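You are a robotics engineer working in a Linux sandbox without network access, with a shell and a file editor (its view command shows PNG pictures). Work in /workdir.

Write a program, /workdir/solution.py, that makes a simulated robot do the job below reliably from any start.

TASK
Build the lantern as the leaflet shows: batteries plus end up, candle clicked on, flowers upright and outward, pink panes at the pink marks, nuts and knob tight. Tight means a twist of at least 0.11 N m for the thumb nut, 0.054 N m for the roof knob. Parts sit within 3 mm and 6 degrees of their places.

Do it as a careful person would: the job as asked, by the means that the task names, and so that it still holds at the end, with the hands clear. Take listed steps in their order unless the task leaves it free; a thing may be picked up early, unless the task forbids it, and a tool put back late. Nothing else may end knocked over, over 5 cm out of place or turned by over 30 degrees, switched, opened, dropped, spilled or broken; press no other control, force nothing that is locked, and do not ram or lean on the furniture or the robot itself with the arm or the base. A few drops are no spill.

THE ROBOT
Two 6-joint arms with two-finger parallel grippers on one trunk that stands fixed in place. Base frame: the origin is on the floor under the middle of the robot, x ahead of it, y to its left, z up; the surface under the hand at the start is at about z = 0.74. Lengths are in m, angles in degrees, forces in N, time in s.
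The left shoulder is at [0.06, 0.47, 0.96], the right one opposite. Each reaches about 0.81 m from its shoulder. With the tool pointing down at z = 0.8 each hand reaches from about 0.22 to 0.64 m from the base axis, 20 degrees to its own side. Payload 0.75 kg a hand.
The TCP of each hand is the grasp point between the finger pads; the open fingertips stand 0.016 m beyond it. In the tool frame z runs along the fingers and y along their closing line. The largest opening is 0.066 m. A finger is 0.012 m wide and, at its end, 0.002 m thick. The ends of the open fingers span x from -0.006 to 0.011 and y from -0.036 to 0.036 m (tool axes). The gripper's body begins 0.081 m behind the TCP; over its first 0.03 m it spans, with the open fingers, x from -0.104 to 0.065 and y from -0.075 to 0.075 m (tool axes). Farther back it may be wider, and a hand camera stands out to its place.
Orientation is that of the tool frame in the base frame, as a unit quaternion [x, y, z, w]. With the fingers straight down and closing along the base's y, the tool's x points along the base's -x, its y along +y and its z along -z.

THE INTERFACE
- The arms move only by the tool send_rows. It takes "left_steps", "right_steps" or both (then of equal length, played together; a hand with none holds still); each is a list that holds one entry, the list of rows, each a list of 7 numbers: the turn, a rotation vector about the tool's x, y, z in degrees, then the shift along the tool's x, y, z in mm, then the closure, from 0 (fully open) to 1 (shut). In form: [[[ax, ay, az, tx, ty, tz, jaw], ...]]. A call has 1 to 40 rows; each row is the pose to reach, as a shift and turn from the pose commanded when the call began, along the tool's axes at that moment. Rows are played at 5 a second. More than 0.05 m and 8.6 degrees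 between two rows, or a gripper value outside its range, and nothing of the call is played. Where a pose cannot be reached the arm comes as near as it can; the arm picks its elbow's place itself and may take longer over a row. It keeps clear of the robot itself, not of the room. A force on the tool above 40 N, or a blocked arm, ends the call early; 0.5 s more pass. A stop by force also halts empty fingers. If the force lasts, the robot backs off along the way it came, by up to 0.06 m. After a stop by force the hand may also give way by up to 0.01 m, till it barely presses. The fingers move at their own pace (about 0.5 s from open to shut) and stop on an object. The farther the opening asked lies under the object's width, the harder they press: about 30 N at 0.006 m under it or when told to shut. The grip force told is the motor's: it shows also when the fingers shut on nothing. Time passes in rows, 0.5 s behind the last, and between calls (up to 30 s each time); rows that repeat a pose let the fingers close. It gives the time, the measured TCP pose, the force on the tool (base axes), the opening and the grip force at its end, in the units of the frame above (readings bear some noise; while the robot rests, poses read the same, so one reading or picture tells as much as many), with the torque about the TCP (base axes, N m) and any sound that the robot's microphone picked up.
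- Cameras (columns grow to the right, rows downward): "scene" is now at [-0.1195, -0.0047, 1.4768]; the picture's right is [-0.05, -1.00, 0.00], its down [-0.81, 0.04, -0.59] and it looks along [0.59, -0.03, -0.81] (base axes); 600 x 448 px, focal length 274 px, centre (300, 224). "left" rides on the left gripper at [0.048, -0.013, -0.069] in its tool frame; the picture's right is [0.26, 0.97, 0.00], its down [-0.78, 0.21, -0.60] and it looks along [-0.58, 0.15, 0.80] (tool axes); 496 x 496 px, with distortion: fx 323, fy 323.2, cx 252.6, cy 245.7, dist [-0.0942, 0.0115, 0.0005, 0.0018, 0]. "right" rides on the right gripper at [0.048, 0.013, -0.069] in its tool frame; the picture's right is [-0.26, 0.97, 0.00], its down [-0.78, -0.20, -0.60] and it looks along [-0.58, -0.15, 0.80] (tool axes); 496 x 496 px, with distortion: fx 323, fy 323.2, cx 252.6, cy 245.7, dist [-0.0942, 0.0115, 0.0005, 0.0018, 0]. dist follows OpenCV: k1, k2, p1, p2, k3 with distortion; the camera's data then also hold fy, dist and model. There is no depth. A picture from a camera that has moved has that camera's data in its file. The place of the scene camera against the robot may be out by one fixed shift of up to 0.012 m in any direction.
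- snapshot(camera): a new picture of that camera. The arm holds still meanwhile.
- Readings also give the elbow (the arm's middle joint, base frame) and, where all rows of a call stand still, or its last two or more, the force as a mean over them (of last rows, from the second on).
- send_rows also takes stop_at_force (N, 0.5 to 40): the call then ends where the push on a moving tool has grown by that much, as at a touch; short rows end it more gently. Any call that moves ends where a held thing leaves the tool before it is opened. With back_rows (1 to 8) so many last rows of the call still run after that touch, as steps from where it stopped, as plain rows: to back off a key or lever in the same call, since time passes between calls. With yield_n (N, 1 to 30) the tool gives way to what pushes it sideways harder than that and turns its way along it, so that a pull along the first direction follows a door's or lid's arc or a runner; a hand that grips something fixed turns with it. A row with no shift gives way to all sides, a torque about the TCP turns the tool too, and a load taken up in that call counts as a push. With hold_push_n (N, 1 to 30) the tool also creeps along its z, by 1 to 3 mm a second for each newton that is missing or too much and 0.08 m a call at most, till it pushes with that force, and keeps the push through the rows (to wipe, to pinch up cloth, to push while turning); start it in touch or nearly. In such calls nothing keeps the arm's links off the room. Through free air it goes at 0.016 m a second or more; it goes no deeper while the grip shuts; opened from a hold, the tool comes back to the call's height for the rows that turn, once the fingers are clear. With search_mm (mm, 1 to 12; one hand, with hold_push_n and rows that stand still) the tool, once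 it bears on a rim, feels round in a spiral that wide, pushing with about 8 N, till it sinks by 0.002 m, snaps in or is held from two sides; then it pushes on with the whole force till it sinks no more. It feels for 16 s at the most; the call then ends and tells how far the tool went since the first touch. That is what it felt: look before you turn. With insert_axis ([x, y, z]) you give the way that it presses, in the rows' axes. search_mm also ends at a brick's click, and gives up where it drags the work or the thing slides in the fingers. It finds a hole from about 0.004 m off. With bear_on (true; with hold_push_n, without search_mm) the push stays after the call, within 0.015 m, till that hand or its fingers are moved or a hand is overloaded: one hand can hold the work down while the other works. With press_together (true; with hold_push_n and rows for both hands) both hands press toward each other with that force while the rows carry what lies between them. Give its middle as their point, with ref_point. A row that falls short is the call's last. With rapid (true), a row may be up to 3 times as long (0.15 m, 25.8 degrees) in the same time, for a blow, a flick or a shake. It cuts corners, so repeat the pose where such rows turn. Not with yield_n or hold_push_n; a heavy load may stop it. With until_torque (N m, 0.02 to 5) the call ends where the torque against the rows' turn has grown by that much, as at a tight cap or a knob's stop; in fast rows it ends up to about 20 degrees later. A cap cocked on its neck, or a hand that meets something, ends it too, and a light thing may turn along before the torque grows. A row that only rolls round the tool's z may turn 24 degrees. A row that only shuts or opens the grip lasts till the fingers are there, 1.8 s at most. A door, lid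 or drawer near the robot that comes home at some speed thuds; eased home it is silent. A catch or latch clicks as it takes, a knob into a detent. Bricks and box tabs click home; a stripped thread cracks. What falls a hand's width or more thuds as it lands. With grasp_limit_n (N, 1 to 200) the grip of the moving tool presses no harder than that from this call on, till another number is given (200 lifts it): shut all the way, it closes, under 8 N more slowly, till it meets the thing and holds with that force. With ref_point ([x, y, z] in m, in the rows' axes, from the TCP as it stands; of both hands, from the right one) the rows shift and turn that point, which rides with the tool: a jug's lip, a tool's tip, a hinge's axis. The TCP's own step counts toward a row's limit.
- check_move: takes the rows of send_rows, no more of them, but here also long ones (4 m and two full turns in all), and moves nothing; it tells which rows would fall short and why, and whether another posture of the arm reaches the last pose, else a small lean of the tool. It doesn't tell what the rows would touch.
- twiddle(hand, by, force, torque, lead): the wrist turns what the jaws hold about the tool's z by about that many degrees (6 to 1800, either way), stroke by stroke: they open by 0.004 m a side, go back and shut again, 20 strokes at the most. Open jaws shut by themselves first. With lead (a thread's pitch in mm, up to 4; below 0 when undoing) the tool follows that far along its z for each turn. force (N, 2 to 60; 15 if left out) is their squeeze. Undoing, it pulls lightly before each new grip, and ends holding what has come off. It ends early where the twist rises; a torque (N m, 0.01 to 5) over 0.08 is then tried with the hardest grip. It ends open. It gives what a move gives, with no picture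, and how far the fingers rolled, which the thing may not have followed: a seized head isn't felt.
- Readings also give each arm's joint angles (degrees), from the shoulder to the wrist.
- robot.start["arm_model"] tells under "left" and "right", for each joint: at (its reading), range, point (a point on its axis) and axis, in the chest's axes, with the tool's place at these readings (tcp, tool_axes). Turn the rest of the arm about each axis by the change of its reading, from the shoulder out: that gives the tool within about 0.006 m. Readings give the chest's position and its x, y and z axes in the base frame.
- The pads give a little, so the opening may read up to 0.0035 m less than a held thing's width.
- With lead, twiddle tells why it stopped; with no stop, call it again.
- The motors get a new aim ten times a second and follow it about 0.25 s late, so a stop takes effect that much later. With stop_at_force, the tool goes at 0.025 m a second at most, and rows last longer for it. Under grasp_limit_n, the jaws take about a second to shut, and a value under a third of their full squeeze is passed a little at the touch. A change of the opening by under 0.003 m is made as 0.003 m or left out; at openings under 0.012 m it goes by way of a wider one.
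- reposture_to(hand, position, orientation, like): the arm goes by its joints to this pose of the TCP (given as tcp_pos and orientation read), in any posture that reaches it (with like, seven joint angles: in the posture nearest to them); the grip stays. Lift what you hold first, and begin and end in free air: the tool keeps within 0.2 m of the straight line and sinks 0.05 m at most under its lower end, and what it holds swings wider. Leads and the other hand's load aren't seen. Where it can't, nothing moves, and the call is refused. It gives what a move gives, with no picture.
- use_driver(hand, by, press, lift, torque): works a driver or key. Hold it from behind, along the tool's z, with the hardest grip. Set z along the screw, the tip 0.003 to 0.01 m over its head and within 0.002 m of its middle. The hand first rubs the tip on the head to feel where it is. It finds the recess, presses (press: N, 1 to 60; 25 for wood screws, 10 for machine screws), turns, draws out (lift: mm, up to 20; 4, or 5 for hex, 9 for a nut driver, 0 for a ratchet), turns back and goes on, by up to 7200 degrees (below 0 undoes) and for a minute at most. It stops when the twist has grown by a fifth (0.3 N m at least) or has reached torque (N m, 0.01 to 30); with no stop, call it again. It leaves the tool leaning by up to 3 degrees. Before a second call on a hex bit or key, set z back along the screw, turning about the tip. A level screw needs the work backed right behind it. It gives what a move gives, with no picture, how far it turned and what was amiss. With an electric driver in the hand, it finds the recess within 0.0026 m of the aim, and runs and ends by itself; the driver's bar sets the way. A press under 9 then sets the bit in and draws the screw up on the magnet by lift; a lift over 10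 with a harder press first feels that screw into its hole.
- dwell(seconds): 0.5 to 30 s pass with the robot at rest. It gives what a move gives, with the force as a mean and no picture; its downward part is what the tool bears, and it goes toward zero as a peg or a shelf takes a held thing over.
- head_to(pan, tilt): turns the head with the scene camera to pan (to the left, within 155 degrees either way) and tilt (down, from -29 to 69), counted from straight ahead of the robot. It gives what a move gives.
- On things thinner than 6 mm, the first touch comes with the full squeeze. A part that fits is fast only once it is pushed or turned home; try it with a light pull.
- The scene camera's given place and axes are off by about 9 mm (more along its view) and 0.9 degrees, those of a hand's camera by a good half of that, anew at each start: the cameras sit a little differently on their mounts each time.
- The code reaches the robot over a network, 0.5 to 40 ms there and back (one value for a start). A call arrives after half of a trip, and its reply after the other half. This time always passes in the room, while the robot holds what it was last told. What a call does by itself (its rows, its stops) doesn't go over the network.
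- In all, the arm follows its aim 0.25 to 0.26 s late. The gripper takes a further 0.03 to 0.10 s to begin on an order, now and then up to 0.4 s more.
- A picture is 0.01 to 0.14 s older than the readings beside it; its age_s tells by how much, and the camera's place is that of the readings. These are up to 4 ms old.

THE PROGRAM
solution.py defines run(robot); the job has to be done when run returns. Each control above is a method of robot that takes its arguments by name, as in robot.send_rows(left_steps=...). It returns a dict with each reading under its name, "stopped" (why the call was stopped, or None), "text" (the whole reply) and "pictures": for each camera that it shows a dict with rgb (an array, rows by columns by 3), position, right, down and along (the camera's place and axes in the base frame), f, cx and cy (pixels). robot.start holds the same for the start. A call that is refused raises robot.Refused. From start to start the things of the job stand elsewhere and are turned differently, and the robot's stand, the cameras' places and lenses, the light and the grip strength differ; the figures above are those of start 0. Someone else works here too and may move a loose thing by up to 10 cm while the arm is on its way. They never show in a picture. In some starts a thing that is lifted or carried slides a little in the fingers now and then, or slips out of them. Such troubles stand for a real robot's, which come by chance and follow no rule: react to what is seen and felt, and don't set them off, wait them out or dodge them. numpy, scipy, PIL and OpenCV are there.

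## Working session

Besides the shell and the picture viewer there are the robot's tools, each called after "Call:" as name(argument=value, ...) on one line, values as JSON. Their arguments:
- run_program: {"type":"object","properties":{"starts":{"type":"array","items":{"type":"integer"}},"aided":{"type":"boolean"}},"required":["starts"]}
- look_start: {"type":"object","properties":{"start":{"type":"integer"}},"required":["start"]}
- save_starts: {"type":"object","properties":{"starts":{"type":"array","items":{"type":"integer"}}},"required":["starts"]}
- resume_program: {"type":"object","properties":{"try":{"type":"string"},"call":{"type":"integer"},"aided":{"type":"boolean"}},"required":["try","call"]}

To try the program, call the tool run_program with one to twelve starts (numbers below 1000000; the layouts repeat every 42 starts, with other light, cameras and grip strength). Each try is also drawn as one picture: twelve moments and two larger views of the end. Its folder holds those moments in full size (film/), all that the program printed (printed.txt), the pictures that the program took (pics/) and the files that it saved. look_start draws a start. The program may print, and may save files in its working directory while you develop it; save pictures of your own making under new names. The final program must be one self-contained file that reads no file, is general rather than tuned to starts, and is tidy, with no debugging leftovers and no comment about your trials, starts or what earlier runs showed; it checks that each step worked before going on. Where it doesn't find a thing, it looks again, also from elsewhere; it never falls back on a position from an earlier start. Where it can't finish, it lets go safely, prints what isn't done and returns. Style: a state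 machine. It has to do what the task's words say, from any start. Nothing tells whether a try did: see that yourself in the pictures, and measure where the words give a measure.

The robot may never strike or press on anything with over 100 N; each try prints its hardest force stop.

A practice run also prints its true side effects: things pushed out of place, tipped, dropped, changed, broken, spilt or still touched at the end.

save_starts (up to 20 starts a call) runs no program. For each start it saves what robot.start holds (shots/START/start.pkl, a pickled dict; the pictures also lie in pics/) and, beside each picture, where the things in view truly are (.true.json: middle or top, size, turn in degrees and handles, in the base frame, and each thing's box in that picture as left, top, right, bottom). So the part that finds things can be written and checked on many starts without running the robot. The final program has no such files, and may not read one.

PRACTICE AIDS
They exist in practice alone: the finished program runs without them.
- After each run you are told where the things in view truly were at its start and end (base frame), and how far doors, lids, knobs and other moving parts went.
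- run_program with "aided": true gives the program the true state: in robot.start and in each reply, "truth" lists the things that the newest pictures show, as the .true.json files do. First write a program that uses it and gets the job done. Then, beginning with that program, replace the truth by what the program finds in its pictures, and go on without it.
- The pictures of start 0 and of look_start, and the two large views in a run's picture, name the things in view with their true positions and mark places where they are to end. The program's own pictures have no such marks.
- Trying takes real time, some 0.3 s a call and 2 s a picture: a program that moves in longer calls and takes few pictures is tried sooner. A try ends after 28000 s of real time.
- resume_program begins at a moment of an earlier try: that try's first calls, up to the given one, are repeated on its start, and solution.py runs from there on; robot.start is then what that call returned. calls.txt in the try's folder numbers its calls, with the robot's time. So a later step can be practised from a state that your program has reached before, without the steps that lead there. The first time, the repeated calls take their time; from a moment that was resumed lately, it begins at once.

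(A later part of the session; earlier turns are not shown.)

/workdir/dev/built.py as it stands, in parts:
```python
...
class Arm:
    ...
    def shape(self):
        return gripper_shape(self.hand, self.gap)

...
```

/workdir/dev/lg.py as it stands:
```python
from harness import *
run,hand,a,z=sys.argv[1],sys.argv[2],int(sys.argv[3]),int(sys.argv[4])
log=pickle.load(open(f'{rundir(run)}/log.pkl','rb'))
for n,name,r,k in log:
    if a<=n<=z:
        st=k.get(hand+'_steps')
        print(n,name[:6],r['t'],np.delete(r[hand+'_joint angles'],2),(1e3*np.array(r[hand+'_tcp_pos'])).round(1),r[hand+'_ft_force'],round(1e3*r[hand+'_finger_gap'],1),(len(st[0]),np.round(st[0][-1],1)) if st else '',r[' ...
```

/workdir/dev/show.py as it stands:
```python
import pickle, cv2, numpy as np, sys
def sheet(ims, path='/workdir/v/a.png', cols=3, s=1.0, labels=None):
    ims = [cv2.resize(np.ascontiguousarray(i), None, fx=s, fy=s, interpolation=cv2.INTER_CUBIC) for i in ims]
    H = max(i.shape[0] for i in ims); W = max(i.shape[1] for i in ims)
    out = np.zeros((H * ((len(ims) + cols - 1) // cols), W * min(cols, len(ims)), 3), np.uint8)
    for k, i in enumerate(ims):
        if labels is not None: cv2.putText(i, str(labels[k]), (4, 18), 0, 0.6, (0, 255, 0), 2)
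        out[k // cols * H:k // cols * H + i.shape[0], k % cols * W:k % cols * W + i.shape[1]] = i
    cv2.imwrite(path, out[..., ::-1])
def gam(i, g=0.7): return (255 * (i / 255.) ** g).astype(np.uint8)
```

```bash
cd /workdir/src; cat s60_plan.py
```

```text
from s58_find import *


# ---------------------------------------------------------------- choosing grips

NEVER = 1e3


class Stance:
    """How an arm holds a part at one place: the poses, and the way in and out for the open hand."""

    def __init__(self, arm, part_pose, tool, width, opening, way, cost):
        self.arm, self.part_pose, self.tool, self.width = arm, part_pose, tool, width
        self.opening, self.way, self.cost = opening, way, cost


class Stroke:
    """A grip on a round part and the angles about the upright between which the arm can swing it, clockwise."""

    def __init__(self, arm, grip, width, first, angle, cost):
        self.arm, self.grip, self.width, self.first, self.angle, self.cost = arm, grip, width, first, angle, cost

    def tools(self, centre, start=0.0, end=1.0, sink=0.0):
        """The tool's poses, about 7.5 degrees apart, along a share of the stroke."""
        share = np.linspace(0, 1, int(abs(end - start) * self.angle / (7.4 * DEG)) + 2)
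        angles = self.first - (start + (end - start) * share) * self.angle
        return pose(centre - sink * share[:, None] * UP, rot_z(angles)) @ self.grip

    def postures(self, *way):
        return self.arm.cal.joints(self.tools(*way))


def reach_cost(q):
    room = joint_room(q)
    return np.where(room > 0, 5 * np.exp(-np.maximum(room, 0) / (3 * DEG)) + np.exp(-np.maximum(room, 0) / (12 * DEG)), NEVER)


def gap_cost(gap, least):
    return np.where(gap > least, 3 * np.exp(-np.maximum(gap - least, 0) / 4), NEVER)


def doubt(stance, failed):
    """The extra cost of a stance that is much like those that have failed."""
    return sum(4 * np.exp(-length(offset(stance.tool, other.tool) * np.repeat([1 / 30, 1 / (15 * DEG)], 3)) ** 2) for other in failed)


class Planner:
    """Finds a chain of grips that brings a part to its place, by hand-overs or set-downs if need be."""

    def __init__(self, cell):
        self.cell, self.failed = cell, []

    def stances(self, arm, part, places, tools, widths, rise, play, askew=False):
        """For each grip the best stance with the part at one of the places, or None.

        The hand must be able to rise by rise with the part, and to come and go opened by play; its tips may brush the ground.
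        If the places are askew, the part lies as it was seen until the fingers turn it.
        """
        things = [(thing[0], shifted(thing[1], -2 * UP)) if thing is self.cell.ground else thing for thing in self.cell.things([part])]
        around, itself = things + [(part.shape, part.pose)] * askew, [(part.shape, np.eye(4))]
        best = [None] * len(tools)
        for width in np.unique(widths):
            g, v = combinations(np.flatnonzero(widths == width), range(len(places)))
            T = places[v] @ tools[g]
            heights = np.linspace(0, rise, int(rise / 30) + 2)
            cost = np.max([reach_cost(arm.cal.joints(shifted(T, h * UP))) for h in (0, rise)], 0)
            g, v, T, cost = (a[cost < NEVER] for a in (g, v, T, cost))
            opening = min(WIDEST, width + play)
            hand, gap = gripper_shape(arm.hand, opening), np.full(len(T), 14.0)
            gap = np.minimum(gap, clearance(FOREARM_SHAPE, arm.cal.forearm(arm.cal.joints(T)), things, 22.0) - 8) if len(T) else gap
            for shape, h in [(hand, 0)] + [(gripper_shape(arm.hand, width), h) for h in heights[1:]]:
                k = np.flatnonzero(gap > 0)
                if len(k):
                    gap[k] = np.minimum(gap[k], clearance(shape, shifted(T[k], h * UP), things if h else around, 14.0) + (h > 0))
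            g, v, T, cost, gap = (a[gap > 0] for a in (g, v, T, cost, gap))
            if not len(T):
                continue
            upward = unit(UP - T[:, 2, 1:2] * T[:, :3, 1])
            for way in (-T[:, :3, 2], unit(upward - T[:, :3, 2]), upward):
                free = gap
                for d in (12, 25, 45):
                    free = np.minimum(free, clearance(hand, shifted(T, d * way), around, 14.0) + 0.05 * d)
                free = np.where(clearance(hand, inverse(places[v]) @ shifted(T, 45 * way), itself, 8.0) < 2, -1, free)
                total = np.maximum(cost, reach_cost(arm.cal.joints(shifted(T, 45 * way)))) + gap_cost(free, 0.5) + 1.5 * askew
                for k in np.flatnonzero(total < NEVER):
                    if best[g[k]] is None or total[k] < best[g[k]].cost - 0.05:
                        best[g[k]] = Stance(arm, places[v[k]], T[k], width, opening, way[k], total[k])
        return best

    def ranked(self, part, places, rise, play, askew=False):
        """(arm, number of the grip, stance) for all grips that serve at one of the places, best first."""
        kind, found = part.kind, []
        for arm in [arm for arm in self.cell.arms if arm.held in (None, part)]:
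            for g, stance in enumerate(self.stances(arm, part, places, kind.tools, kind.widths, rise, play, askew)):
                if stance:
                    stance.cost += kind.costs[g] / 2 + doubt(stance, self.failed)
                    found.append((arm, g, stance))
        return sorted(found, key=lambda entry: entry[2].cost)

    def takes(self, part, lift=30.0):
        """The ranked grips on a part where it lies; failing easy ones, also those that turn or tip a light part into line."""
        kind, T = part.kind, part.pose
        found = self.ranked(part, kind.variants(T), lift, 14)
        if kind in (BATTERY, HOLDER, NUT, KNOB) and not (found and found[0][2].cost < 4):
            if kind is HOLDER or abs(T[2, 2]) < 0.5:
                places = [kind.variants(about(part.middle, rot_z(a * DEG)) @ T) for a in (-24, -12, 12, 24)]
            else:
                pinch = (25 + 17 * T[2, 2] if kind is BATTERY else 10) * UP
                places = [kind.variants(T) @ about(pinch, rot_x(a * DEG)) for a in (-12, 12)]
            found += self.ranked(part, np.vstack(places), lift, 20, True)
        return sorted(found, key=lambda entry: entry[2].cost)

    def effort(self, part):
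        """The cost of the easiest grip on a part where it lies."""
        return min([stance.cost for _, _, stance in self.takes(part)[:1]] + [30])

    def errands(self, part):
        """What has to be done first if posts or a pane bar the way to a part.

        Posts are stood aside. A pane stands only in its slot, so the other hand keeps it while the part itself is moved.
        """
        cell, everything = self.cell, self.cell.parts
        near = sorted((p for p in cell.loose(POST, *PANES) if p.pose is not None), key=lambda p: length(p.middle - part.middle))[:2]
        least, blockers, taker = self.effort(part), [], None
        for group in [[p] for p in near] + [near] * all(p.kind is POST for p in near):
            if least > 6 and group:
                cell.parts = [p for p in everything if p not in group]
                takes, cell.parts = self.takes(part), everything
                if takes and takes[0][2].cost + 2.5 * len(group) < least:
                    least, blockers, taker = takes[0][2].cost + 2.5 * len(group), group, takes[0][0]
        if all(p.kind is POST for p in blockers):
            return [Errand(post) for post in blockers]
        pane = blockers[0]
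        stand = Part(STAND, pose((*min(STANDS, key=lambda stand: length(pane.middle[:2] - stand)), 0)))
        return [Errand(pane, taker.partner), Errand(part), Goal(pane.kind, stand, np.eye(4), 16, hover=28, part=pane)]

    def meeting(self, part, giver, held, width, taker, g):
        """Where and how the taker can get grip g on a part that the giver holds by the tool pose held."""
        kind = part.kind
        wanted = kind.variants(np.eye(4)) @ kind.tools[g]
        opening = min(WIDEST, kind.widths[g] + 16)
        mine, theirs = gripper_shape(giver.hand, min(WIDEST, width + 12)), gripper_shape(taker.hand, opening)
        giving = [(gripper_shape(giver.hand, width), held), (mine, held), (mine, held @ pose((0, 0, -15)))]
        gap = np.min([clearance(gripper_shape(taker.hand, kind.widths[g]), wanted, giving, 12.0)]
                     + [clearance(theirs, wanted @ pose((0, 0, -d)), giving[:1], 12.0) for d in (0, 10, 25)], 0)
        best = None, NEVER
        for k in np.argsort(-gap, kind="stable")[:6]:
            if gap[k] < 3:
                break
            heading, pitch, roll, x, y = combinations(np.arange(-100, 101, 20) * DEG, np.arange(10, 111, 20) * DEG,
                                                      np.arange(0, 360, 30) * DEG, (400, 470), (-120, 0, 120))
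            toward = -1 if giver.hand == "left" else 1
            T = inverse(self.cell.kit) @ pose(np.c_[x, y, 1060 + 0 * x], aimed(toward * 70 * DEG + heading, pitch, roll))
            place = T @ inverse(held)
            q_giver, q_taker = giver.cal.joints(T), taker.cal.joints(place @ wanted[k])
            cost = (gap_cost(gap[k], 3) + reach_cost(q_giver) + reach_cost(q_taker) + 0.5 * (1 - place[:, 2, 2])
                    + reach_cost(taker.cal.joints(place @ wanted[k] @ pose((0, 0, -50))))
                    + reach_cost(giver.cal.joints(T @ pose((0, 0, -50)))))
            for n in np.argsort(cost)[:8]:
                if cost[n] < best[1] and self.cell.elbow_room(giver, q_giver[n], q_taker[n])[0] > 15:
                    things = self.cell.things([part])
                    if min(clearance(shape, at, things)[0] for shape, at in
                           ((mine, T[n]), (theirs, place[n] @ wanted[k]), (part.shape, place[n]))) > 22:
                        tool = place[n] @ wanted[k]
                        best = (q_giver[n], Stance(taker, place[n], tool, kind.widths[g], opening, -tool[:3, 2], cost[n])), cost[n]
        return best

    def free_spots(self, part):
        """Poses in which the part can stand on the mat with the most room around it; tall parts and low ones are kept apart."""
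        cell = self.cell
        x, y = combinations(np.arange(MAT[0] + 30, MAT[1] - 20, 15), np.arange(MAT[2] + 40, MAT[3] - 30, 15))
        spots = pose(np.c_[x, y, 0 * x])
        shunned = [cell.base] + cell.loose(HOLDER, BATTERY, CANDLE) if part.kind is POST else cell.loose(POST, *PANES)
        apart = np.min([np.hypot(x - p.middle[0], y - p.middle[1]) for p in shunned if p.pose is not None] + [0 * x + 220], 0)
        room = clearance(part.shape, spots, [thing for thing in cell.things([part]) if thing is not cell.ground], 45.0)
        merit = np.where(room > 8, 0.6 * room + 0.22 * apart - 0.04 * np.abs(y + cell.kit[1, 3]), -NEVER)
        chosen = []
        while len(chosen) < 5 and merit.max() > -NEVER:
            chosen.append(spots[merit.argmax()])
            merit[length(spots[:, :3, 3] - chosen[-1][:3, 3]) < 60] = -NEVER
        return chosen

    def resting_places(self, part):
        """Poses in which a part can be left: a pane in a free stand, anything else on the mat, upright ones first."""
        panes = [p for p in self.cell.loose(*PANES) if p.pose is not None and p is not part]
        for stand in STANDS if part.kind in PANES else ():
            if all(length(pane.middle[:2] - stand) > 20 for pane in panes):
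                yield pose((*stand, 0))
        for R, spot, yaw in itertools.product(part.kind.rests or [np.eye(3)], self.free_spots(part), np.arange(8) * np.pi / 4):
            T = spot @ pose(R=rot_z(yaw) @ R) @ pose(-part.kind.middle)
            yield shifted(T, -apply(T, part.shape.skin)[:, 2].min() * UP)

    def put_away(self, arm):
        """An easy stance that rests the held part."""
        part, best = arm.held, None
        for T in self.resting_places(part):
            stance = self.stances(arm, part, part.kind.variants(T), inverse(arm.grip)[None], np.array([arm.width]), 30, 10)[0]
            if stance and (not best or stance.cost < best.cost - 0.5):
                best = stance
            if best and best.cost < 2:
                break
        if not best:
            raise Trouble(f"found no place to put the {part.kind.name} down")
        return best

    def stroke(self, part, centre):
        """The best of the widest turns that the arms can give a round part at centre by grips from above, or None."""
        kind, n, step, found = part.kind, 48, 7.5 * DEG, []
        things = self.cell.things([part])
        for arm, (tool, width) in itertools.product(self.cell.arms, zip(kind.tools, kind.widths)):
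            pitch = angle_between(tool[:3, 2], -UP)
            T = pose(centre, rot_z(np.arange(n) * step)) @ tool
            q = arm.cal.joints(T)
            room = np.minimum(joint_room(q), joint_room(arm.cal.joints(shifted(T, 14 * UP))))
            k = np.flatnonzero(room > 3 * DEG)
            if pitch > 65 * DEG or not len(k):
                continue
            free = np.zeros(n, bool)
            free[k] = np.minimum(clearance(gripper_shape(arm.hand, width + 11), T[k], things, 5.0) + 8,
                                 clearance(FOREARM_SHAPE, arm.cal.forearm(q[k]), things, 12.0)) > 9
            joined = free & np.roll(free, -1) & (np.abs(q - np.roll(q, -1, 0)).max(1) < 20 * DEG)
            runs = [next((m for m in range(20) if not joined[(first + m) % n]), 20) for first in range(n)]
            first = max(range(n), key=lambda i: (runs[i], room[np.arange(i, i + runs[i] + 1) % n].min()))
            if runs[first] > 3:
                found.append(Stroke(arm, tool, width, (first + runs[first]) * step, runs[first] * step, 20 / runs[first] + 0.5 * pitch))
        return min(found, key=lambda stroke: stroke.cost, default=None)

    def nearer_home(self):
        """A free place for the lantern, at most 30 mm from its first one, that is well within the reach of both arms."""
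        cell = self.cell
        ideal = np.mean([arm.cal.shoulder[:3, 3] for arm in cell.arms], 0) + (380, 0, 0)
        places = np.vstack([ring(0, 0, 0, radius, 16) for radius in (0, 15, 30)])
        things = [thing for thing in cell.things([part for part in cell.parts if part.built]) if thing is not cell.ground]
        return places[np.argmin(length((places - ideal)[:, :2]) + 4 * gap_cost(clearance(BASE.shape, pose(places), things), 2))]

    def first_step(self, part, goal, lift):
        """The next move of the cheapest chain for a part: (name of the state, what it needs)."""
        kind = part.kind
        ends = self.ranked(part, goal.places, goal.rise, goal.play)
        while goal.drops[1:] and not (ends and ends[0][2].cost < 3.5):
            goal.drops = goal.drops[1:]
            ends = self.ranked(part, goal.places, goal.rise, goal.play)
        holder = self.cell.holder(part)
        if holder:
            held = inverse(holder.grip)
            direct = self.stances(holder, part, goal.places, held[None], np.array([holder.width]), goal.rise, goal.play)[0]
            if direct:
                direct.cost += doubt(direct, self.failed)
            begins = [(holder, held, holder.width, 0.0, direct, None)]
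        else:
            direct = {(arm, g): stance for arm, g, stance in ends}
            begins = [(arm, kind.tools[g], kind.widths[g], stance.cost, direct.get((arm, g)), stance)
                      for arm, g, stance in self.takes(part, lift)]
        best = min([(cost + end.cost, ("place", end), pick) for _, _, _, cost, end, pick in begins if end],
                   key=lambda chain: chain[0], default=(NEVER, None, None))
        for extra, step in ((4, self.by_hand_over), (5, self.by_set_down), (9, self.by_two_hand_overs)):
            if best[0] > extra + (4 if holder else 1) and begins and ends:
                costs = [(arm, g, stance.cost) for arm, g, stance in ends]
                chains = [(cost + extra, *rest) for cost, *rest in step(part, begins, costs, best[0] - extra)]
                best = min([best] + chains, key=lambda chain: chain[0])
        if best[1] is None:
            raise Trouble(f"found no way to bring the {kind.name} to its place")
        self.chain = best
        return best[1] if holder else ("pick", best[2])

    def errand_step(self, errand):
        """The next move for a part that is to go aside or to be kept."""
        part, holder = errand.part, self.cell.holder(errand.part)
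        if errand.done or (holder and holder is errand.keeper):
            return "advance", None
        if holder and not errand.keeper:
            return "set_down", self.put_away(holder)
        if holder:
            ends = [(errand.keeper, g, cost) for g, cost in enumerate(part.kind.costs)]
            chains = self.by_hand_over(part, [(holder, inverse(holder.grip), holder.width, 0.0, None, None)], ends, NEVER)
            moves = [move for _, move, _ in sorted(chains, key=lambda chain: chain[0])]
        else:
            moves = [("pick", stance) for _, _, stance in self.takes(part)]
        if not moves:
            raise Trouble(f"found no way to move the {part.kind.name} aside")
        return moves[0]

    def by_hand_over(self, part, begins, ends, bound):
        pairs = [(begin[3] + end[2], begin, end) for begin in begins for end in ends if begin[0] is not end[0]]
        pairs.sort(key=lambda pair: pair[0] - 0.02 * min(60, length(apply(pair[1][1], PAD) - apply(part.kind.tools[pair[2][1]], PAD)))
                   - angle_between(pair[1][1][:3, 2], part.kind.tools[pair[2][1]][:3, 2]) / 2)
        found = 0
        for cost, (giver, held, width, _, _, pick), (taker, g, _) in pairs[:300]:
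            if cost < bound and found < 6:
                meeting, more = self.meeting(part, giver, held, width, taker, g)
                if meeting:
                    found += 1
                    yield cost + more, ("hand_over", meeting), pick

    def by_two_hand_overs(self, part, begins, ends, bound):
        kind = part.kind
        for giver, held, width, cost, _, pick in begins[:3]:
            taker = giver.partner
            for g in np.argsort(kind.tools[:, :3, 2] @ held[:3, 2] - 0.01 * length(kind.tools[:, :3, 3] - held[:3, 3]))[:40:4]:
                meeting, more = self.meeting(part, giver, held, width, taker, g)
                if meeting:
                    onward = self.by_hand_over(part, [(taker, kind.tools[g], kind.widths[g], cost + more, None, None)], ends, bound)
                    for total, _, _ in itertools.islice(onward, 1):
                        yield total, ("hand_over", meeting), pick
                        return

    def by_set_down(self, part, begins, ends, bound):
        kind = part.kind
        if kind in (POST, BATTERY, FRAME, *PANES):
            return
        for spot in self.free_spots(part):
            places, onward, there = kind.variants(spot), NEVER, []
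            for arm in self.cell.arms:
                grips = [(g, cost) for owner, g, cost in ends if owner is arm][:12]
                mine = [begin for begin in begins if begin[0] is arm][:12]
                if grips:
                    index = [g for g, _ in grips]
                    again = self.stances(arm, part, places, kind.tools[index], kind.widths[index], 30, 14)
                    onward = min([onward] + [stance.cost + cost for stance, (_, cost) in zip(again, grips) if stance])
                if mine:
                    there += zip(mine, self.stances(arm, part, places, *(np.array([begin[n] for begin in mine]) for n in (1, 2)), 30, 10))
            for begin, stance in there:
                if stance and onward < bound:
                    yield begin[3] + stance.cost + onward, ("set_down", stance), begin[5]


class Goal:
    """Where any part of a kind, or a certain part, belongs against a parent.

    It meets the mouth of its seat depth above that pose. It is let go, with the fingers opened by play,
    at the lowest of the heights drops that the hand can come down to.
    """

    def __init__(self, kind, parent, relative, depth, drops=(0.0,), play=8.0, hover=12.0, part=None):
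        self.kind, self.parent, self.relative, self.part = kind, parent, relative, part
        self.depth, self.drops, self.play, self.hover = depth, drops, play, hover
        self.tried, self.detours = False, 0

    @property
    def drop(self):
        return self.drops[0]

    @property
    def rise(self):
        return self.depth - self.drop + self.hover

    @property
    def pose(self):
        T = self.parent.pose @ self.relative
        return pose(T[:3, 3], turn_onto(T[:3, 2], UP) @ T[:3, :3])

    @property
    def places(self):
        return self.kind.variants(shifted(self.pose, self.drop * UP))


class Errand:
    """A part that must make way: it is to be stood aside or, if an arm is named, to be kept in that hand."""

    def __init__(self, part, keeper=None):
        self.part, self.kind, self.keeper, self.done = part, part.kind, keeper, False
```

```bash
cd /workdir/dev; python lg.py 044_start101 right 1087 1112 | cut -c1-190; echo; python lg.py 044_start101 left 1087 1112 | cut -c1-190; sed -n '/^\[1087\] screw/,/^\[1112\]/p' ../runs/044_start101/printed.txt | cut -c1-160
```

```text
1088 send_r 1687.6 [  50.6   40.4   65.1  -44.1   41.6 -116. ] [542.4 -28.6 937.9] [4.3, 4.9, -1.7] 44.5 (2, array([ 0. ,  0. , -0. ,  0. ,  0. ,  0. ,  0.3])) 
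1090 send_r 1694.4 [ 48.7  28.7  82.2 -39.7  49.8  73.4] [ 499.9 -117.8  932.2] [1.1, 1.1, 3.1] 44.5 (31, array([-17.9,  19.8, 188.5, -55.5,  80.3, -29.7,   0.3])) 
1092 send_r 1696.5 [ 46.9  33.3  79.  -39.8  47.8  72.9] [ 520.6 -116.1  908.5] [-5.7, -5.6, 0.6] 44.5 (7, array([-0.5, -0.6,  0.5, -6.2,  3.5, 28. ,  0.3])) 
1093 send_r 1698.3 [ 46.4  35.2  77.9 -40.6  46.8  72.9] [ 528.2 -115.2  898.4] [-5.6, -5.5, 1.4] 44.5 (6, array([ 0. , -0.1, -0.2,  0.2,  0.5, 14.2,  0.3])) 
1094 send_r 1699.2 [ 46.3  35.5  77.5 -40.6  46.8  72.9] [ 530.2 -115.   897.1] [-6.2, -5.3, 1.0] 44.5 (2, array([ 0. , -0. ,  0. ,  0.3,  0.1,  1.5,  0.3])) 
1095 send_r 1700.5 [ 46.3  35.6  77.4 -40.6  46.7  72.8] [ 530.5 -114.6  897.2] [-6.3, -6.5, 0.5] 29.8 (3, array([-0., -0., -0.,  0.,  0., -0.,  1.])) 
1096 send_r 1704.0 [ 47.6  34.1  79.9 -43.   48.3  78.2] [ 518.7 -119.   899.2] [12.8, 5.0, -2.7] 29.8 (15, array([ -0.3,  -0.6,   0.2,  17.2,  15.1, -30.6,   1. ])) 
1097 send_r 1704.8 [ 47.3  34.1  80.1 -43.5  47.9  79.2] [ 520.7 -120.5  899. ] [6.3, 6.1, -0.9] 29.8 (1, array([  1.9,  -0.2,   2.3, -12.5, -19.7,  14.9,   1. ])) 
1098 send_r 1706.3 [ 47.3  34.1  80.1 -43.5  47.9  79.1] [ 520.8 -120.5  899. ] [-0.3, 0.4, 0.6] 43.9 (2, array([-0. , -0. ,  0. ,  0. ,  0. ,  0. ,  0.3])) 
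1099 send_r 1709.3 [ 50.3  27.9  83.3 -42.   52.1  78.4] [ 488.9 -117.9  935.4] [6.3, 6.9, -1.5] 43.9 (12, array([ -0.1,   0.1,   0.1,  -0.5,  -2.8, -49.9,   0.3])) 
1102 send_r 1711.4 [ 50.3  29.   81.9 -41.1  53.5  78.6] [ 489.5 -117.2  931.2] [-4.8, -6.0, -0.2] 43.9 (6, array([ 1.6,  1.1,  0.6,  6.2,  3.2, 12. ,  0.3])) 
1104 send_r 1713.5 [ 48.3  32.8  80.1 -42.2  50.7  78.8] [ 510.6 -120.5  907.9] [-5.1, -5.9, 0.8] 43.9 (7, array([-0.2, -0.4,  0. , -4.1, -0.3, 32.2,  0.3])) 
1105 send_r 1715.3 [ 47.4  34.5  79.  -42.1  49.7  78.7] [ 519.7 -121.6  898.9] [-5.2, -5.1, 1.7] 43.9 (6, array([ 0. ,  0.1,  0.1, -0.1,  0.5, 14.1,  0.3])) 
1106 send_r 1716.2 [ 47.5  34.9  78.7 -42.2  49.7  78.8] [ 519.5 -120.   897.2] [-4.5, -6.9, 0.1] 43.9 (2, array([-0.2,  0. , -0.2,  2.8,  3.1, -0.2,  0.3])) 
1107 send_r 1717.5 [ 47.5  34.9  78.7 -42.2  49.5  78.7] [ 520.1 -119.3  897.1] [-2.9, -4.2, 0.3] 29.8 (3, array([ 0.,  0., -0.,  0.,  0.,  0.,  1.])) 
1108 send_r 1720.8 [ 47.5  34.2  80.  -42.8  48.1  79. ] [ 518.5 -119.4  897.2] [11.8, 4.7, -3.5] 29.8 (14, array([ -3.6,  -0.4,  -2.8,   9.8,  17. , -23.7,   1. ])) 
1109 send_r 1721.6 [ 47.4  34.2  80.  -42.9  47.7  79.3] [ 519.9 -118.4  897.9] [4.9, 4.6, -0.5] 29.8 (1, array([  2.5,  -0.2,   3.2, -12.1, -21.8,  16.3,   1. ])) 
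1110 send_r 1722.5 [ 47.4  34.2  80.  -42.7  47.7  79. ] [ 519.4 -118.4  897.4] [1.0, 0.4, -1.4] 43.7 (2, array([-0. , -0. , -0. , -0. , -0. ,  0. ,  0.3])) 
1111 send_r 1725.4 [ 50.3  28.2  83.4 -41.9  51.7  79.4] [ 488.6 -117.1  931.5] [5.5, 6.0, -1.8] 43.7 (12, array([ -0.2,   0.1,   0.1,  -0.2,  -0.8, -49.8,   0.3])) 

1088 send_r 1687.6 [  54.1   26.   124.5 -146.5   58.1   -6.6] [433.7 114.  919.7] [0.0, -0.6, 0.7] 65.6  
1090 send_r 1694.4 [  54.1   26.1  124.6 -146.5   58.1   -6.5] [433.4 113.9 919.1] [-0.1, 0.0, 1.1] 65.6  
1092 send_r 1696.5 [  54.1   26.1  124.6 -146.5   58.1   -6.5] [433.4 113.9 918.9] [-0.4, 0.3, 1.8] 65.6  
1093 send_r 1698.3 [  54.1   26.1  124.6 -146.5   58.1   -6.5] [433.3 113.9 918.8] [-0.6, 0.0, 2.4] 65.6  
1094 send_r 1699.2 [  54.1   26.1  124.6 -146.5   58.1   -6.5] [433.3 113.9 918.8] [-0.3, -0.5, 1.1] 65.6  
1095 send_r 1700.5 [  54.1   26.1  124.6 -146.5   58.1   -6.5] [433.3 113.9 918.7] [-0.5, 0.2, 1.5] 65.6  
1096 send_r 1704.0 [  54.1   26.1  124.6 -146.5   58.1   -6.5] [433.3 113.8 918.8] [0.5, 0.2, 0.1] 65.6  
1097 send_r 1704.8 [  54.1   26.1  124.6 -146.5   58.1   -6.5] [433.3 113.8 918.8] [0.1, -0.1, 0.8] 65.6  
1098 send_r 1706.3 [  54.1   26.1  124.6 -146.5   58.1   -6.5] [433.3 113.8 918.7] [-0.2, 0.5, 1.3] 65.6  
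1099 send_r 1709.3 [  54.1   26.1  124.6 -146.5   58.1   -6.5] [433.3 113.8 918.6] [-0.7, -0.2, 0.9] 65.6  
1102 send_r 1711.4 [  54.1   26.1  124.6 -146.5   58.1   -6.5] [433.2 113.8 918.5] [-0.2, 0.4, 0.8] 65.6  
1104 send_r 1713.5 [  54.1   26.2  124.6 -146.6   58.1   -6.5] [433.2 113.8 918.4] [-1.2, 0.7, 0.3] 65.6  
1105 send_r 1715.3 [  54.1   26.2  124.6 -146.6   58.1   -6.5] [433.2 113.8 918.4] [-0.6, 0.4, 1.8] 65.6  
1106 send_r 1716.2 [  54.1   26.2  124.6 -146.6   58.1   -6.5] [433.2 113.8 918.3] [-0.6, 0.3, 0.6] 65.6  
1107 send_r 1717.5 [  54.1   26.2  124.6 -146.6   58.1   -6.5] [433.2 113.8 918.3] [0.1, -0.3, 0.2] 65.6  
1108 send_r 1720.8 [  54.1   26.2  124.6 -146.6   58.1   -6.5] [433.4 113.9 918.1] [-0.8, -0.6, 0.7] 65.6  
1109 send_r 1721.6 [  54.1   26.2  124.6 -146.6   58.1   -6.5] [433.3 113.9 918.1] [0.1, 0.4, 1.0] 65.6  
1110 send_r 1722.5 [  54.1   26.2  124.6 -146.6   58.1   -6.5] [433.4 113.9 918. ] [-0.5, -0.9, 1.4] 65.6  
1111 send_r 1725.4 [  54.1   26.2  124.6 -146.6   58.1   -6.5] [433.3 113.9 918. ] [0.6, 0.6, 0.8] 65.6  
[1087] screw thumb nut
[1087] slide thumb nut
  approach miss [1.01 0.06 0.68]
  slid [-27.72  11.48   0.  ] [ -4.91 -11.08  -4.48]
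[1100] screw thumb nut
[1100] slide thumb nut
  approach miss [-0.2   0.2   0.51]
  slid [-27.72  11.48   0.  ] [-5.13 -9.2  -3.81]
[1112] screw thumb nut
```

```bash
cd /workdir/dev; python lg.py 044_start101 left 143 186 | cut -c1-190; ls ../runs/044_start101/fit01[4-9]*
```

```text
143 send_r 251.8 [ 48.1  41.3  88.2 -54.7  32.9  89.6] [502.9 109.7 800.2] [-2.2, 2.7, 2.2] 12.6 (3, array([ 0., -0., -0.,  0.,  0.,  0.,  1.])) 
144 send_r 254.2 [ 47.9  37.5  88.  -50.   35.1  83.6] [503.6 109.9 833.2] [2.0, -1.1, -5.2] 12.6 (9, array([  0.9,  -1.2,  -0.8, -33.4,  -3.3, -36.8,   1. ])) 
147 send_r 259.6 [ 51.3  48.6  59.1 -23.8  31.2  34.8] [520.9 -37.3 880. ] [-6.2, 7.3, 0.5] 12.6 (22, array([  20.1,   -3.8,   23.1,  -33. , -147.4,   -6.5,    1. ])) 
149 send_r 263.3 [ 51.2  48.7  59.  -23.8  31.1  34.9] [521.4 -37.7 880.3] [-3.8, 4.7, 1.1] 12.6  
153 send_r 265.4 [ 50.9  50.5  56.2 -20.2  33.7  31.9] [522.4 -38.3 871.5] [-5.8, 8.8, 0.7] 12.6 (5, array([ 0.1,  2.7, -0.2,  6.1,  1.1,  7. ,  1. ])) 
154 send_r 266.4 [ 50.9  51.   55.2 -19.9  34.2  31.7] [523.8 -39.5 871.4] [-6.6, 8.2, -0.2] 12.6 (2, array([-0. , -0. ,  0. , -1. , -0.7,  0.9,  1. ])) 
155 send_r 267.3 [ 51.   51.3  54.9 -20.5  35.   31.9] [523.  -38.4 869.2] [-6.6, 8.9, 2.2] 12.6 (2, array([-0.2,  0.7,  0.4,  7.3, -1.7,  1.7,  1. ])) 
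156 send_r 268.2 [ 51.   51.5  54.1 -19.9  35.   31.5] [523.9 -41.5 871.4] [-7.8, 9.2, 0.2] 12.6 (2, array([ 0.4, -0.7, -0.2, -7. , -3.1, -1.9,  1. ])) 
157 send_r 269.5 [ 51.2  51.3  54.9 -20.6  34.6  32.1] [522.  -41.  869.3] [9.2, -10.4, -3.1] 12.6 (4, array([  0.3,  -1.4,  -0.1, -11.1,  -0.1, -12.9,   1. ])) 
158 send_r 271.9 [ 51.3  51.8  55.6 -21.4  33.3  33. ] [521.5 -41.7 862.3] [-2.3, 3.1, 6.1] 12.6 (9, array([-0.5,  1.8,  0.3, 24.4,  2. , 21.3,  1. ])) 
159 send_r 273.2 [ 51.2  51.7  56.  -21.9  32.1  33.3] [522.6 -42.6 863.2] [-5.6, 4.3, 11.8] 12.6 (4, array([-0.2,  0. , -0.2,  6.7,  5.4,  7.9,  1. ])) 
160 send_r 275.8 [ 50.9  50.7  54.9 -19.8  35.   31.4] [523.6 -39.2 875.4] [1.7, -2.5, -4.5] 12.6 (10, array([  0.6,  -2.1,  -0.5, -39.8,  -2.9, -36.8,   1. ])) 
163 send_r 278.1 [ 50.9  50.8  55.6 -21.   34.3  32.4] [524.2 -37.4 870.9] [-1.8, 3.4, 1.8] 12.6 (6, array([-0.8,  1.9,  0.8, 26.4,  2.5, 20.3,  1. ])) 
164 send_r 279.0 [ 51.2  51.1  54.8 -20.8  34.8  32.1] [522.3 -41.3 872.9] [-6.5, 8.2, 0.5] 12.6 (2, array([ 0.1, -0.4, -0. , -4.9, -5.6, -2.7,  1. ])) 
165 send_r 280.4 [ 51.2  51.1  55.4 -21.6  34.   32.8] [522.5 -40.6 870.4] [7.9, -11.5, -3.1] 12.6 (4, array([  0.4,  -1.4,  -0.4, -12.1,   2.6, -11.6,   1. ])) 
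166 send_r 282.7 [ 51.2  51.3  56.5 -21.8  33.   33.1] [521.  -39.6 862.2] [-4.2, 5.8, 4.3] 12.6 (9, array([-0.5,  1.8,  0.3, 24.5,  1.8, 21.1,  1. ])) 
167 send_r 284.0 [ 51.2  51.5  56.4 -22.7  31.7  33.9] [523.3 -42.  863.4] [-7.0, 6.0, 12.0] 12.6 (4, array([-0. ,  0. , -0. ,  7.2,  1.8,  7.6,  1. ])) 
168 send_r 286.6 [ 51.   50.2  55.7 -20.6  34.4  31.9] [522.7 -39.1 877.2] [3.6, -4.5, -4.6] 12.6 (10, array([  0.5,  -2.1,  -0.5, -40. ,  -2.5, -36.8,   1. ])) 
171 send_r 288.9 [ 51.   50.7  56.3 -21.7  33.5  32.8] [523.3 -37.5 869.2] [-0.1, 0.6, 2.2] 12.6 (6, array([-0.6,  2.1,  0.6, 27. ,  2.4, 21.4,  1. ])) 
172 send_r 289.8 [ 51.3  51.2  54.7 -21.5  34.9  32.7] [522.8 -40.8 871.6] [-6.5, 8.7, -0.3] 12.6 (2, array([ 0.1, -0.3, -0.1, -4.8, -5.5, -2.5,  1. ])) 
173 send_r 291.7 [ 51.3  51.8  55.5 -21.6  33.3  33. ] [521.6 -41.9 862.4] [-4.0, 5.4, 6.8] 12.6 (7, array([ 0. ,  0.5,  0.2, 12.7,  0.6,  9.8,  1. ])) 
174 send_r 293.1 [ 51.4  51.7  56.2 -23.2  31.9  34.5] [522.7 -42.6 863.2] [-5.4, 2.6, 15.1] 12.6 (4, array([-0.2,  0. , -0.2,  6.9,  5.4,  7.7,  1. ])) 
175 send_r 295.6 [ 51.2  50.6  55.3 -20.8  34.9  32. ] [522.2 -39.6 874.8] [1.7, -1.5, -5.1] 12.6 (10, array([  0.5,  -2.2,  -0.5, -40.5,  -2.5, -37. ,   1. ])) 
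178 send_r 297.9 [ 51.1  50.7  56.2 -21.8  33.6  32.8] [523.1 -38.3 870.3] [0.3, 0.9, 2.2] 12.6 (6, array([-0.6,  1.8,  0.7, 27. ,  2.6, 20.9,  1. ])) 
179 send_r 298.9 [ 51.3  50.9  55.8 -21.8  33.6  33.2] [522.5 -40.8 871.4] [-6.0, 8.5, 0.8] 12.6 (2, array([ 0.2, -0.4, -0.4, -5.4, -5. , -2.7,  1. ])) 
180 send_r 300.2 [ 51.3  50.9  55.9 -21.6  33.6  33.1] [521.8 -40.4 870.7] [4.1, -5.4, -4.3] 12.6 (4, array([  0.4,  -1.4,  -0.4, -12.5,   2.4, -11.9,   1. ])) 
181 send_r 301.5 [ 51.2  51.   55.5 -21.8  33.5  33. ] [523.4 -42.  872.6] [-6.8, 9.3, 1.3] 12.6 (4, array([-0.2,  0.9,  0.6, 10.3,  0.8, 12.3,  1. ])) 
182 send_r 302.8 [ 51.2  50.6  56.6 -22.2  33.2  33.1] [521.8 -39.1 870.3] [9.0, -10.7, -3.3] 12.6 (4, array([  0.1,  -1. ,  -0.3,  -9.9,   1.4, -13. ,   1. ])) 
183 send_r 305.2 [ 51.2  51.1  57.1 -22.6  32.5  33.7] [521.9 -37.8 862.1] [-7.1, 8.3, 7.2] 12.6 (9, array([-0.5,  1.8,  0.4, 24.8,  1.7, 21.1,  1. ])) 
184 send_r 306.5 [ 51.2  51.3  57.  -23.6  31.3  34.6] [524.  -40.3 863.2] [-6.6, 7.3, 13.0] 12.6 (4, array([ 0. ,  0. , -0. ,  7. , -0.6,  7.8,  1. ])) 
185 send_r 309.0 [ 51.1  50.4  55.2 -20.9  34.5  32. ] [523.8 -40.1 878.5] [5.0, -5.7, -2.7] 12.6 (10, array([  0.6,  -2.1,  -0.4, -40.2,  -2.3, -36.6,   1. ])) 
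../runs/044_start101/fit0140_032.jpg
../runs/044_start101/fit0145_033.jpg
../runs/044_start101/fit0152_034.jpg
../runs/044_start101/fit0162_035.jpg
../runs/044_start101/fit0170_036.jpg
../runs/044_start101/fit0177_037.jpg
../runs/044_start101/fit0187_038.jpg
../runs/044_start101/fit0194_039.jpg
```

```bash
cd /workdir/dev; sed -n 60,86p ../runs/044_start101/printed.txt | cut -c1-200; python - <<'E'
from harness import *
ims=[cv2.imread(f'/workdir/runs/044_start101/{n}') for n in ('fit0152_034.jpg','fit0162_035.jpg')]
import glob
fs=sorted(glob.glob('/workdir/runs/044_start101/fit03[12]*'))
print(fs)
ims+=[cv2.imread(fs[-1])]
w=max(i.shape[1] for i in ims)
cv2.imwrite('/workdir/v/a.jpg',np.vstack([np.pad(i,((0,0),(0,w-i.shape[1]),(0,0))) for i in ims]))
E
```

```text
  gap 12.6 of 14.0
  in hand [0.66] [-1.01  0.1   0.17 -0.87 -1.11  0.7 ] wide [{'r': None, 'b': None}] [-1.66 -1.03  0.06]
[110] plan battery
  chain 3.2 place left 24
[110] place battery
  in hand [0.57 0.55] [-0.52 -0.17 -0.52  0.8   1.74 -0.62] wide [{'r': None, 'b': 77}, {'r': 78, 'b': 68}] [-1.65 -0.88  0.09]
  hover miss [-0.13  0.04  0.7 ] [ 0.41 -0.42  0.  ]
  entered [-0.82 -0.83 -6.66]
  down 20.0 [ 1.27 -1.52 -0.5 ]
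[125] verify battery
  seat (array([0.91, 0.77]), array([ 0.19, -0.37, -0.37, -0.48, -0.03,  0.  ]))
  seated [ 0.19 -0.37 -0.37 -0.48 -0.03  0.  ] base [-2.2  -1.29 -0.32]
[127] advance battery
[127] choose 
  time 321 cpu 35
[127] inspect battery
  seen [-16. 162.  25.] [('tery', 74, 100, 2, 0), ('tery', 74, 100, 2, 0), ('tery', 72, 20, 2, 179), ('tery', 28, 48, 1, 90)]
[136] plan battery
  chain 2.89 place left 24
[136] pick battery
  before grasp 0.77 158 [ 0.72  0.81  0.04  0.38 -0.64  0.  ]
  approach miss [ 0.07 -0.37  0.09]
  gap 12.6 of 14.0
  in hand [0.69] [-1.82  0.4   0.61 -0.13  3.32 -0.03] wide [{'r': None, 'b': 73}] [-2.02 -1.31 -0.38]
[145] plan battery
  chain 2.52 place left 24
[145] place battery
['/workdir/runs/044_start101/fit0313_053.jpg', '/workdir/runs/044_start101/fit0320_054.jpg']
```

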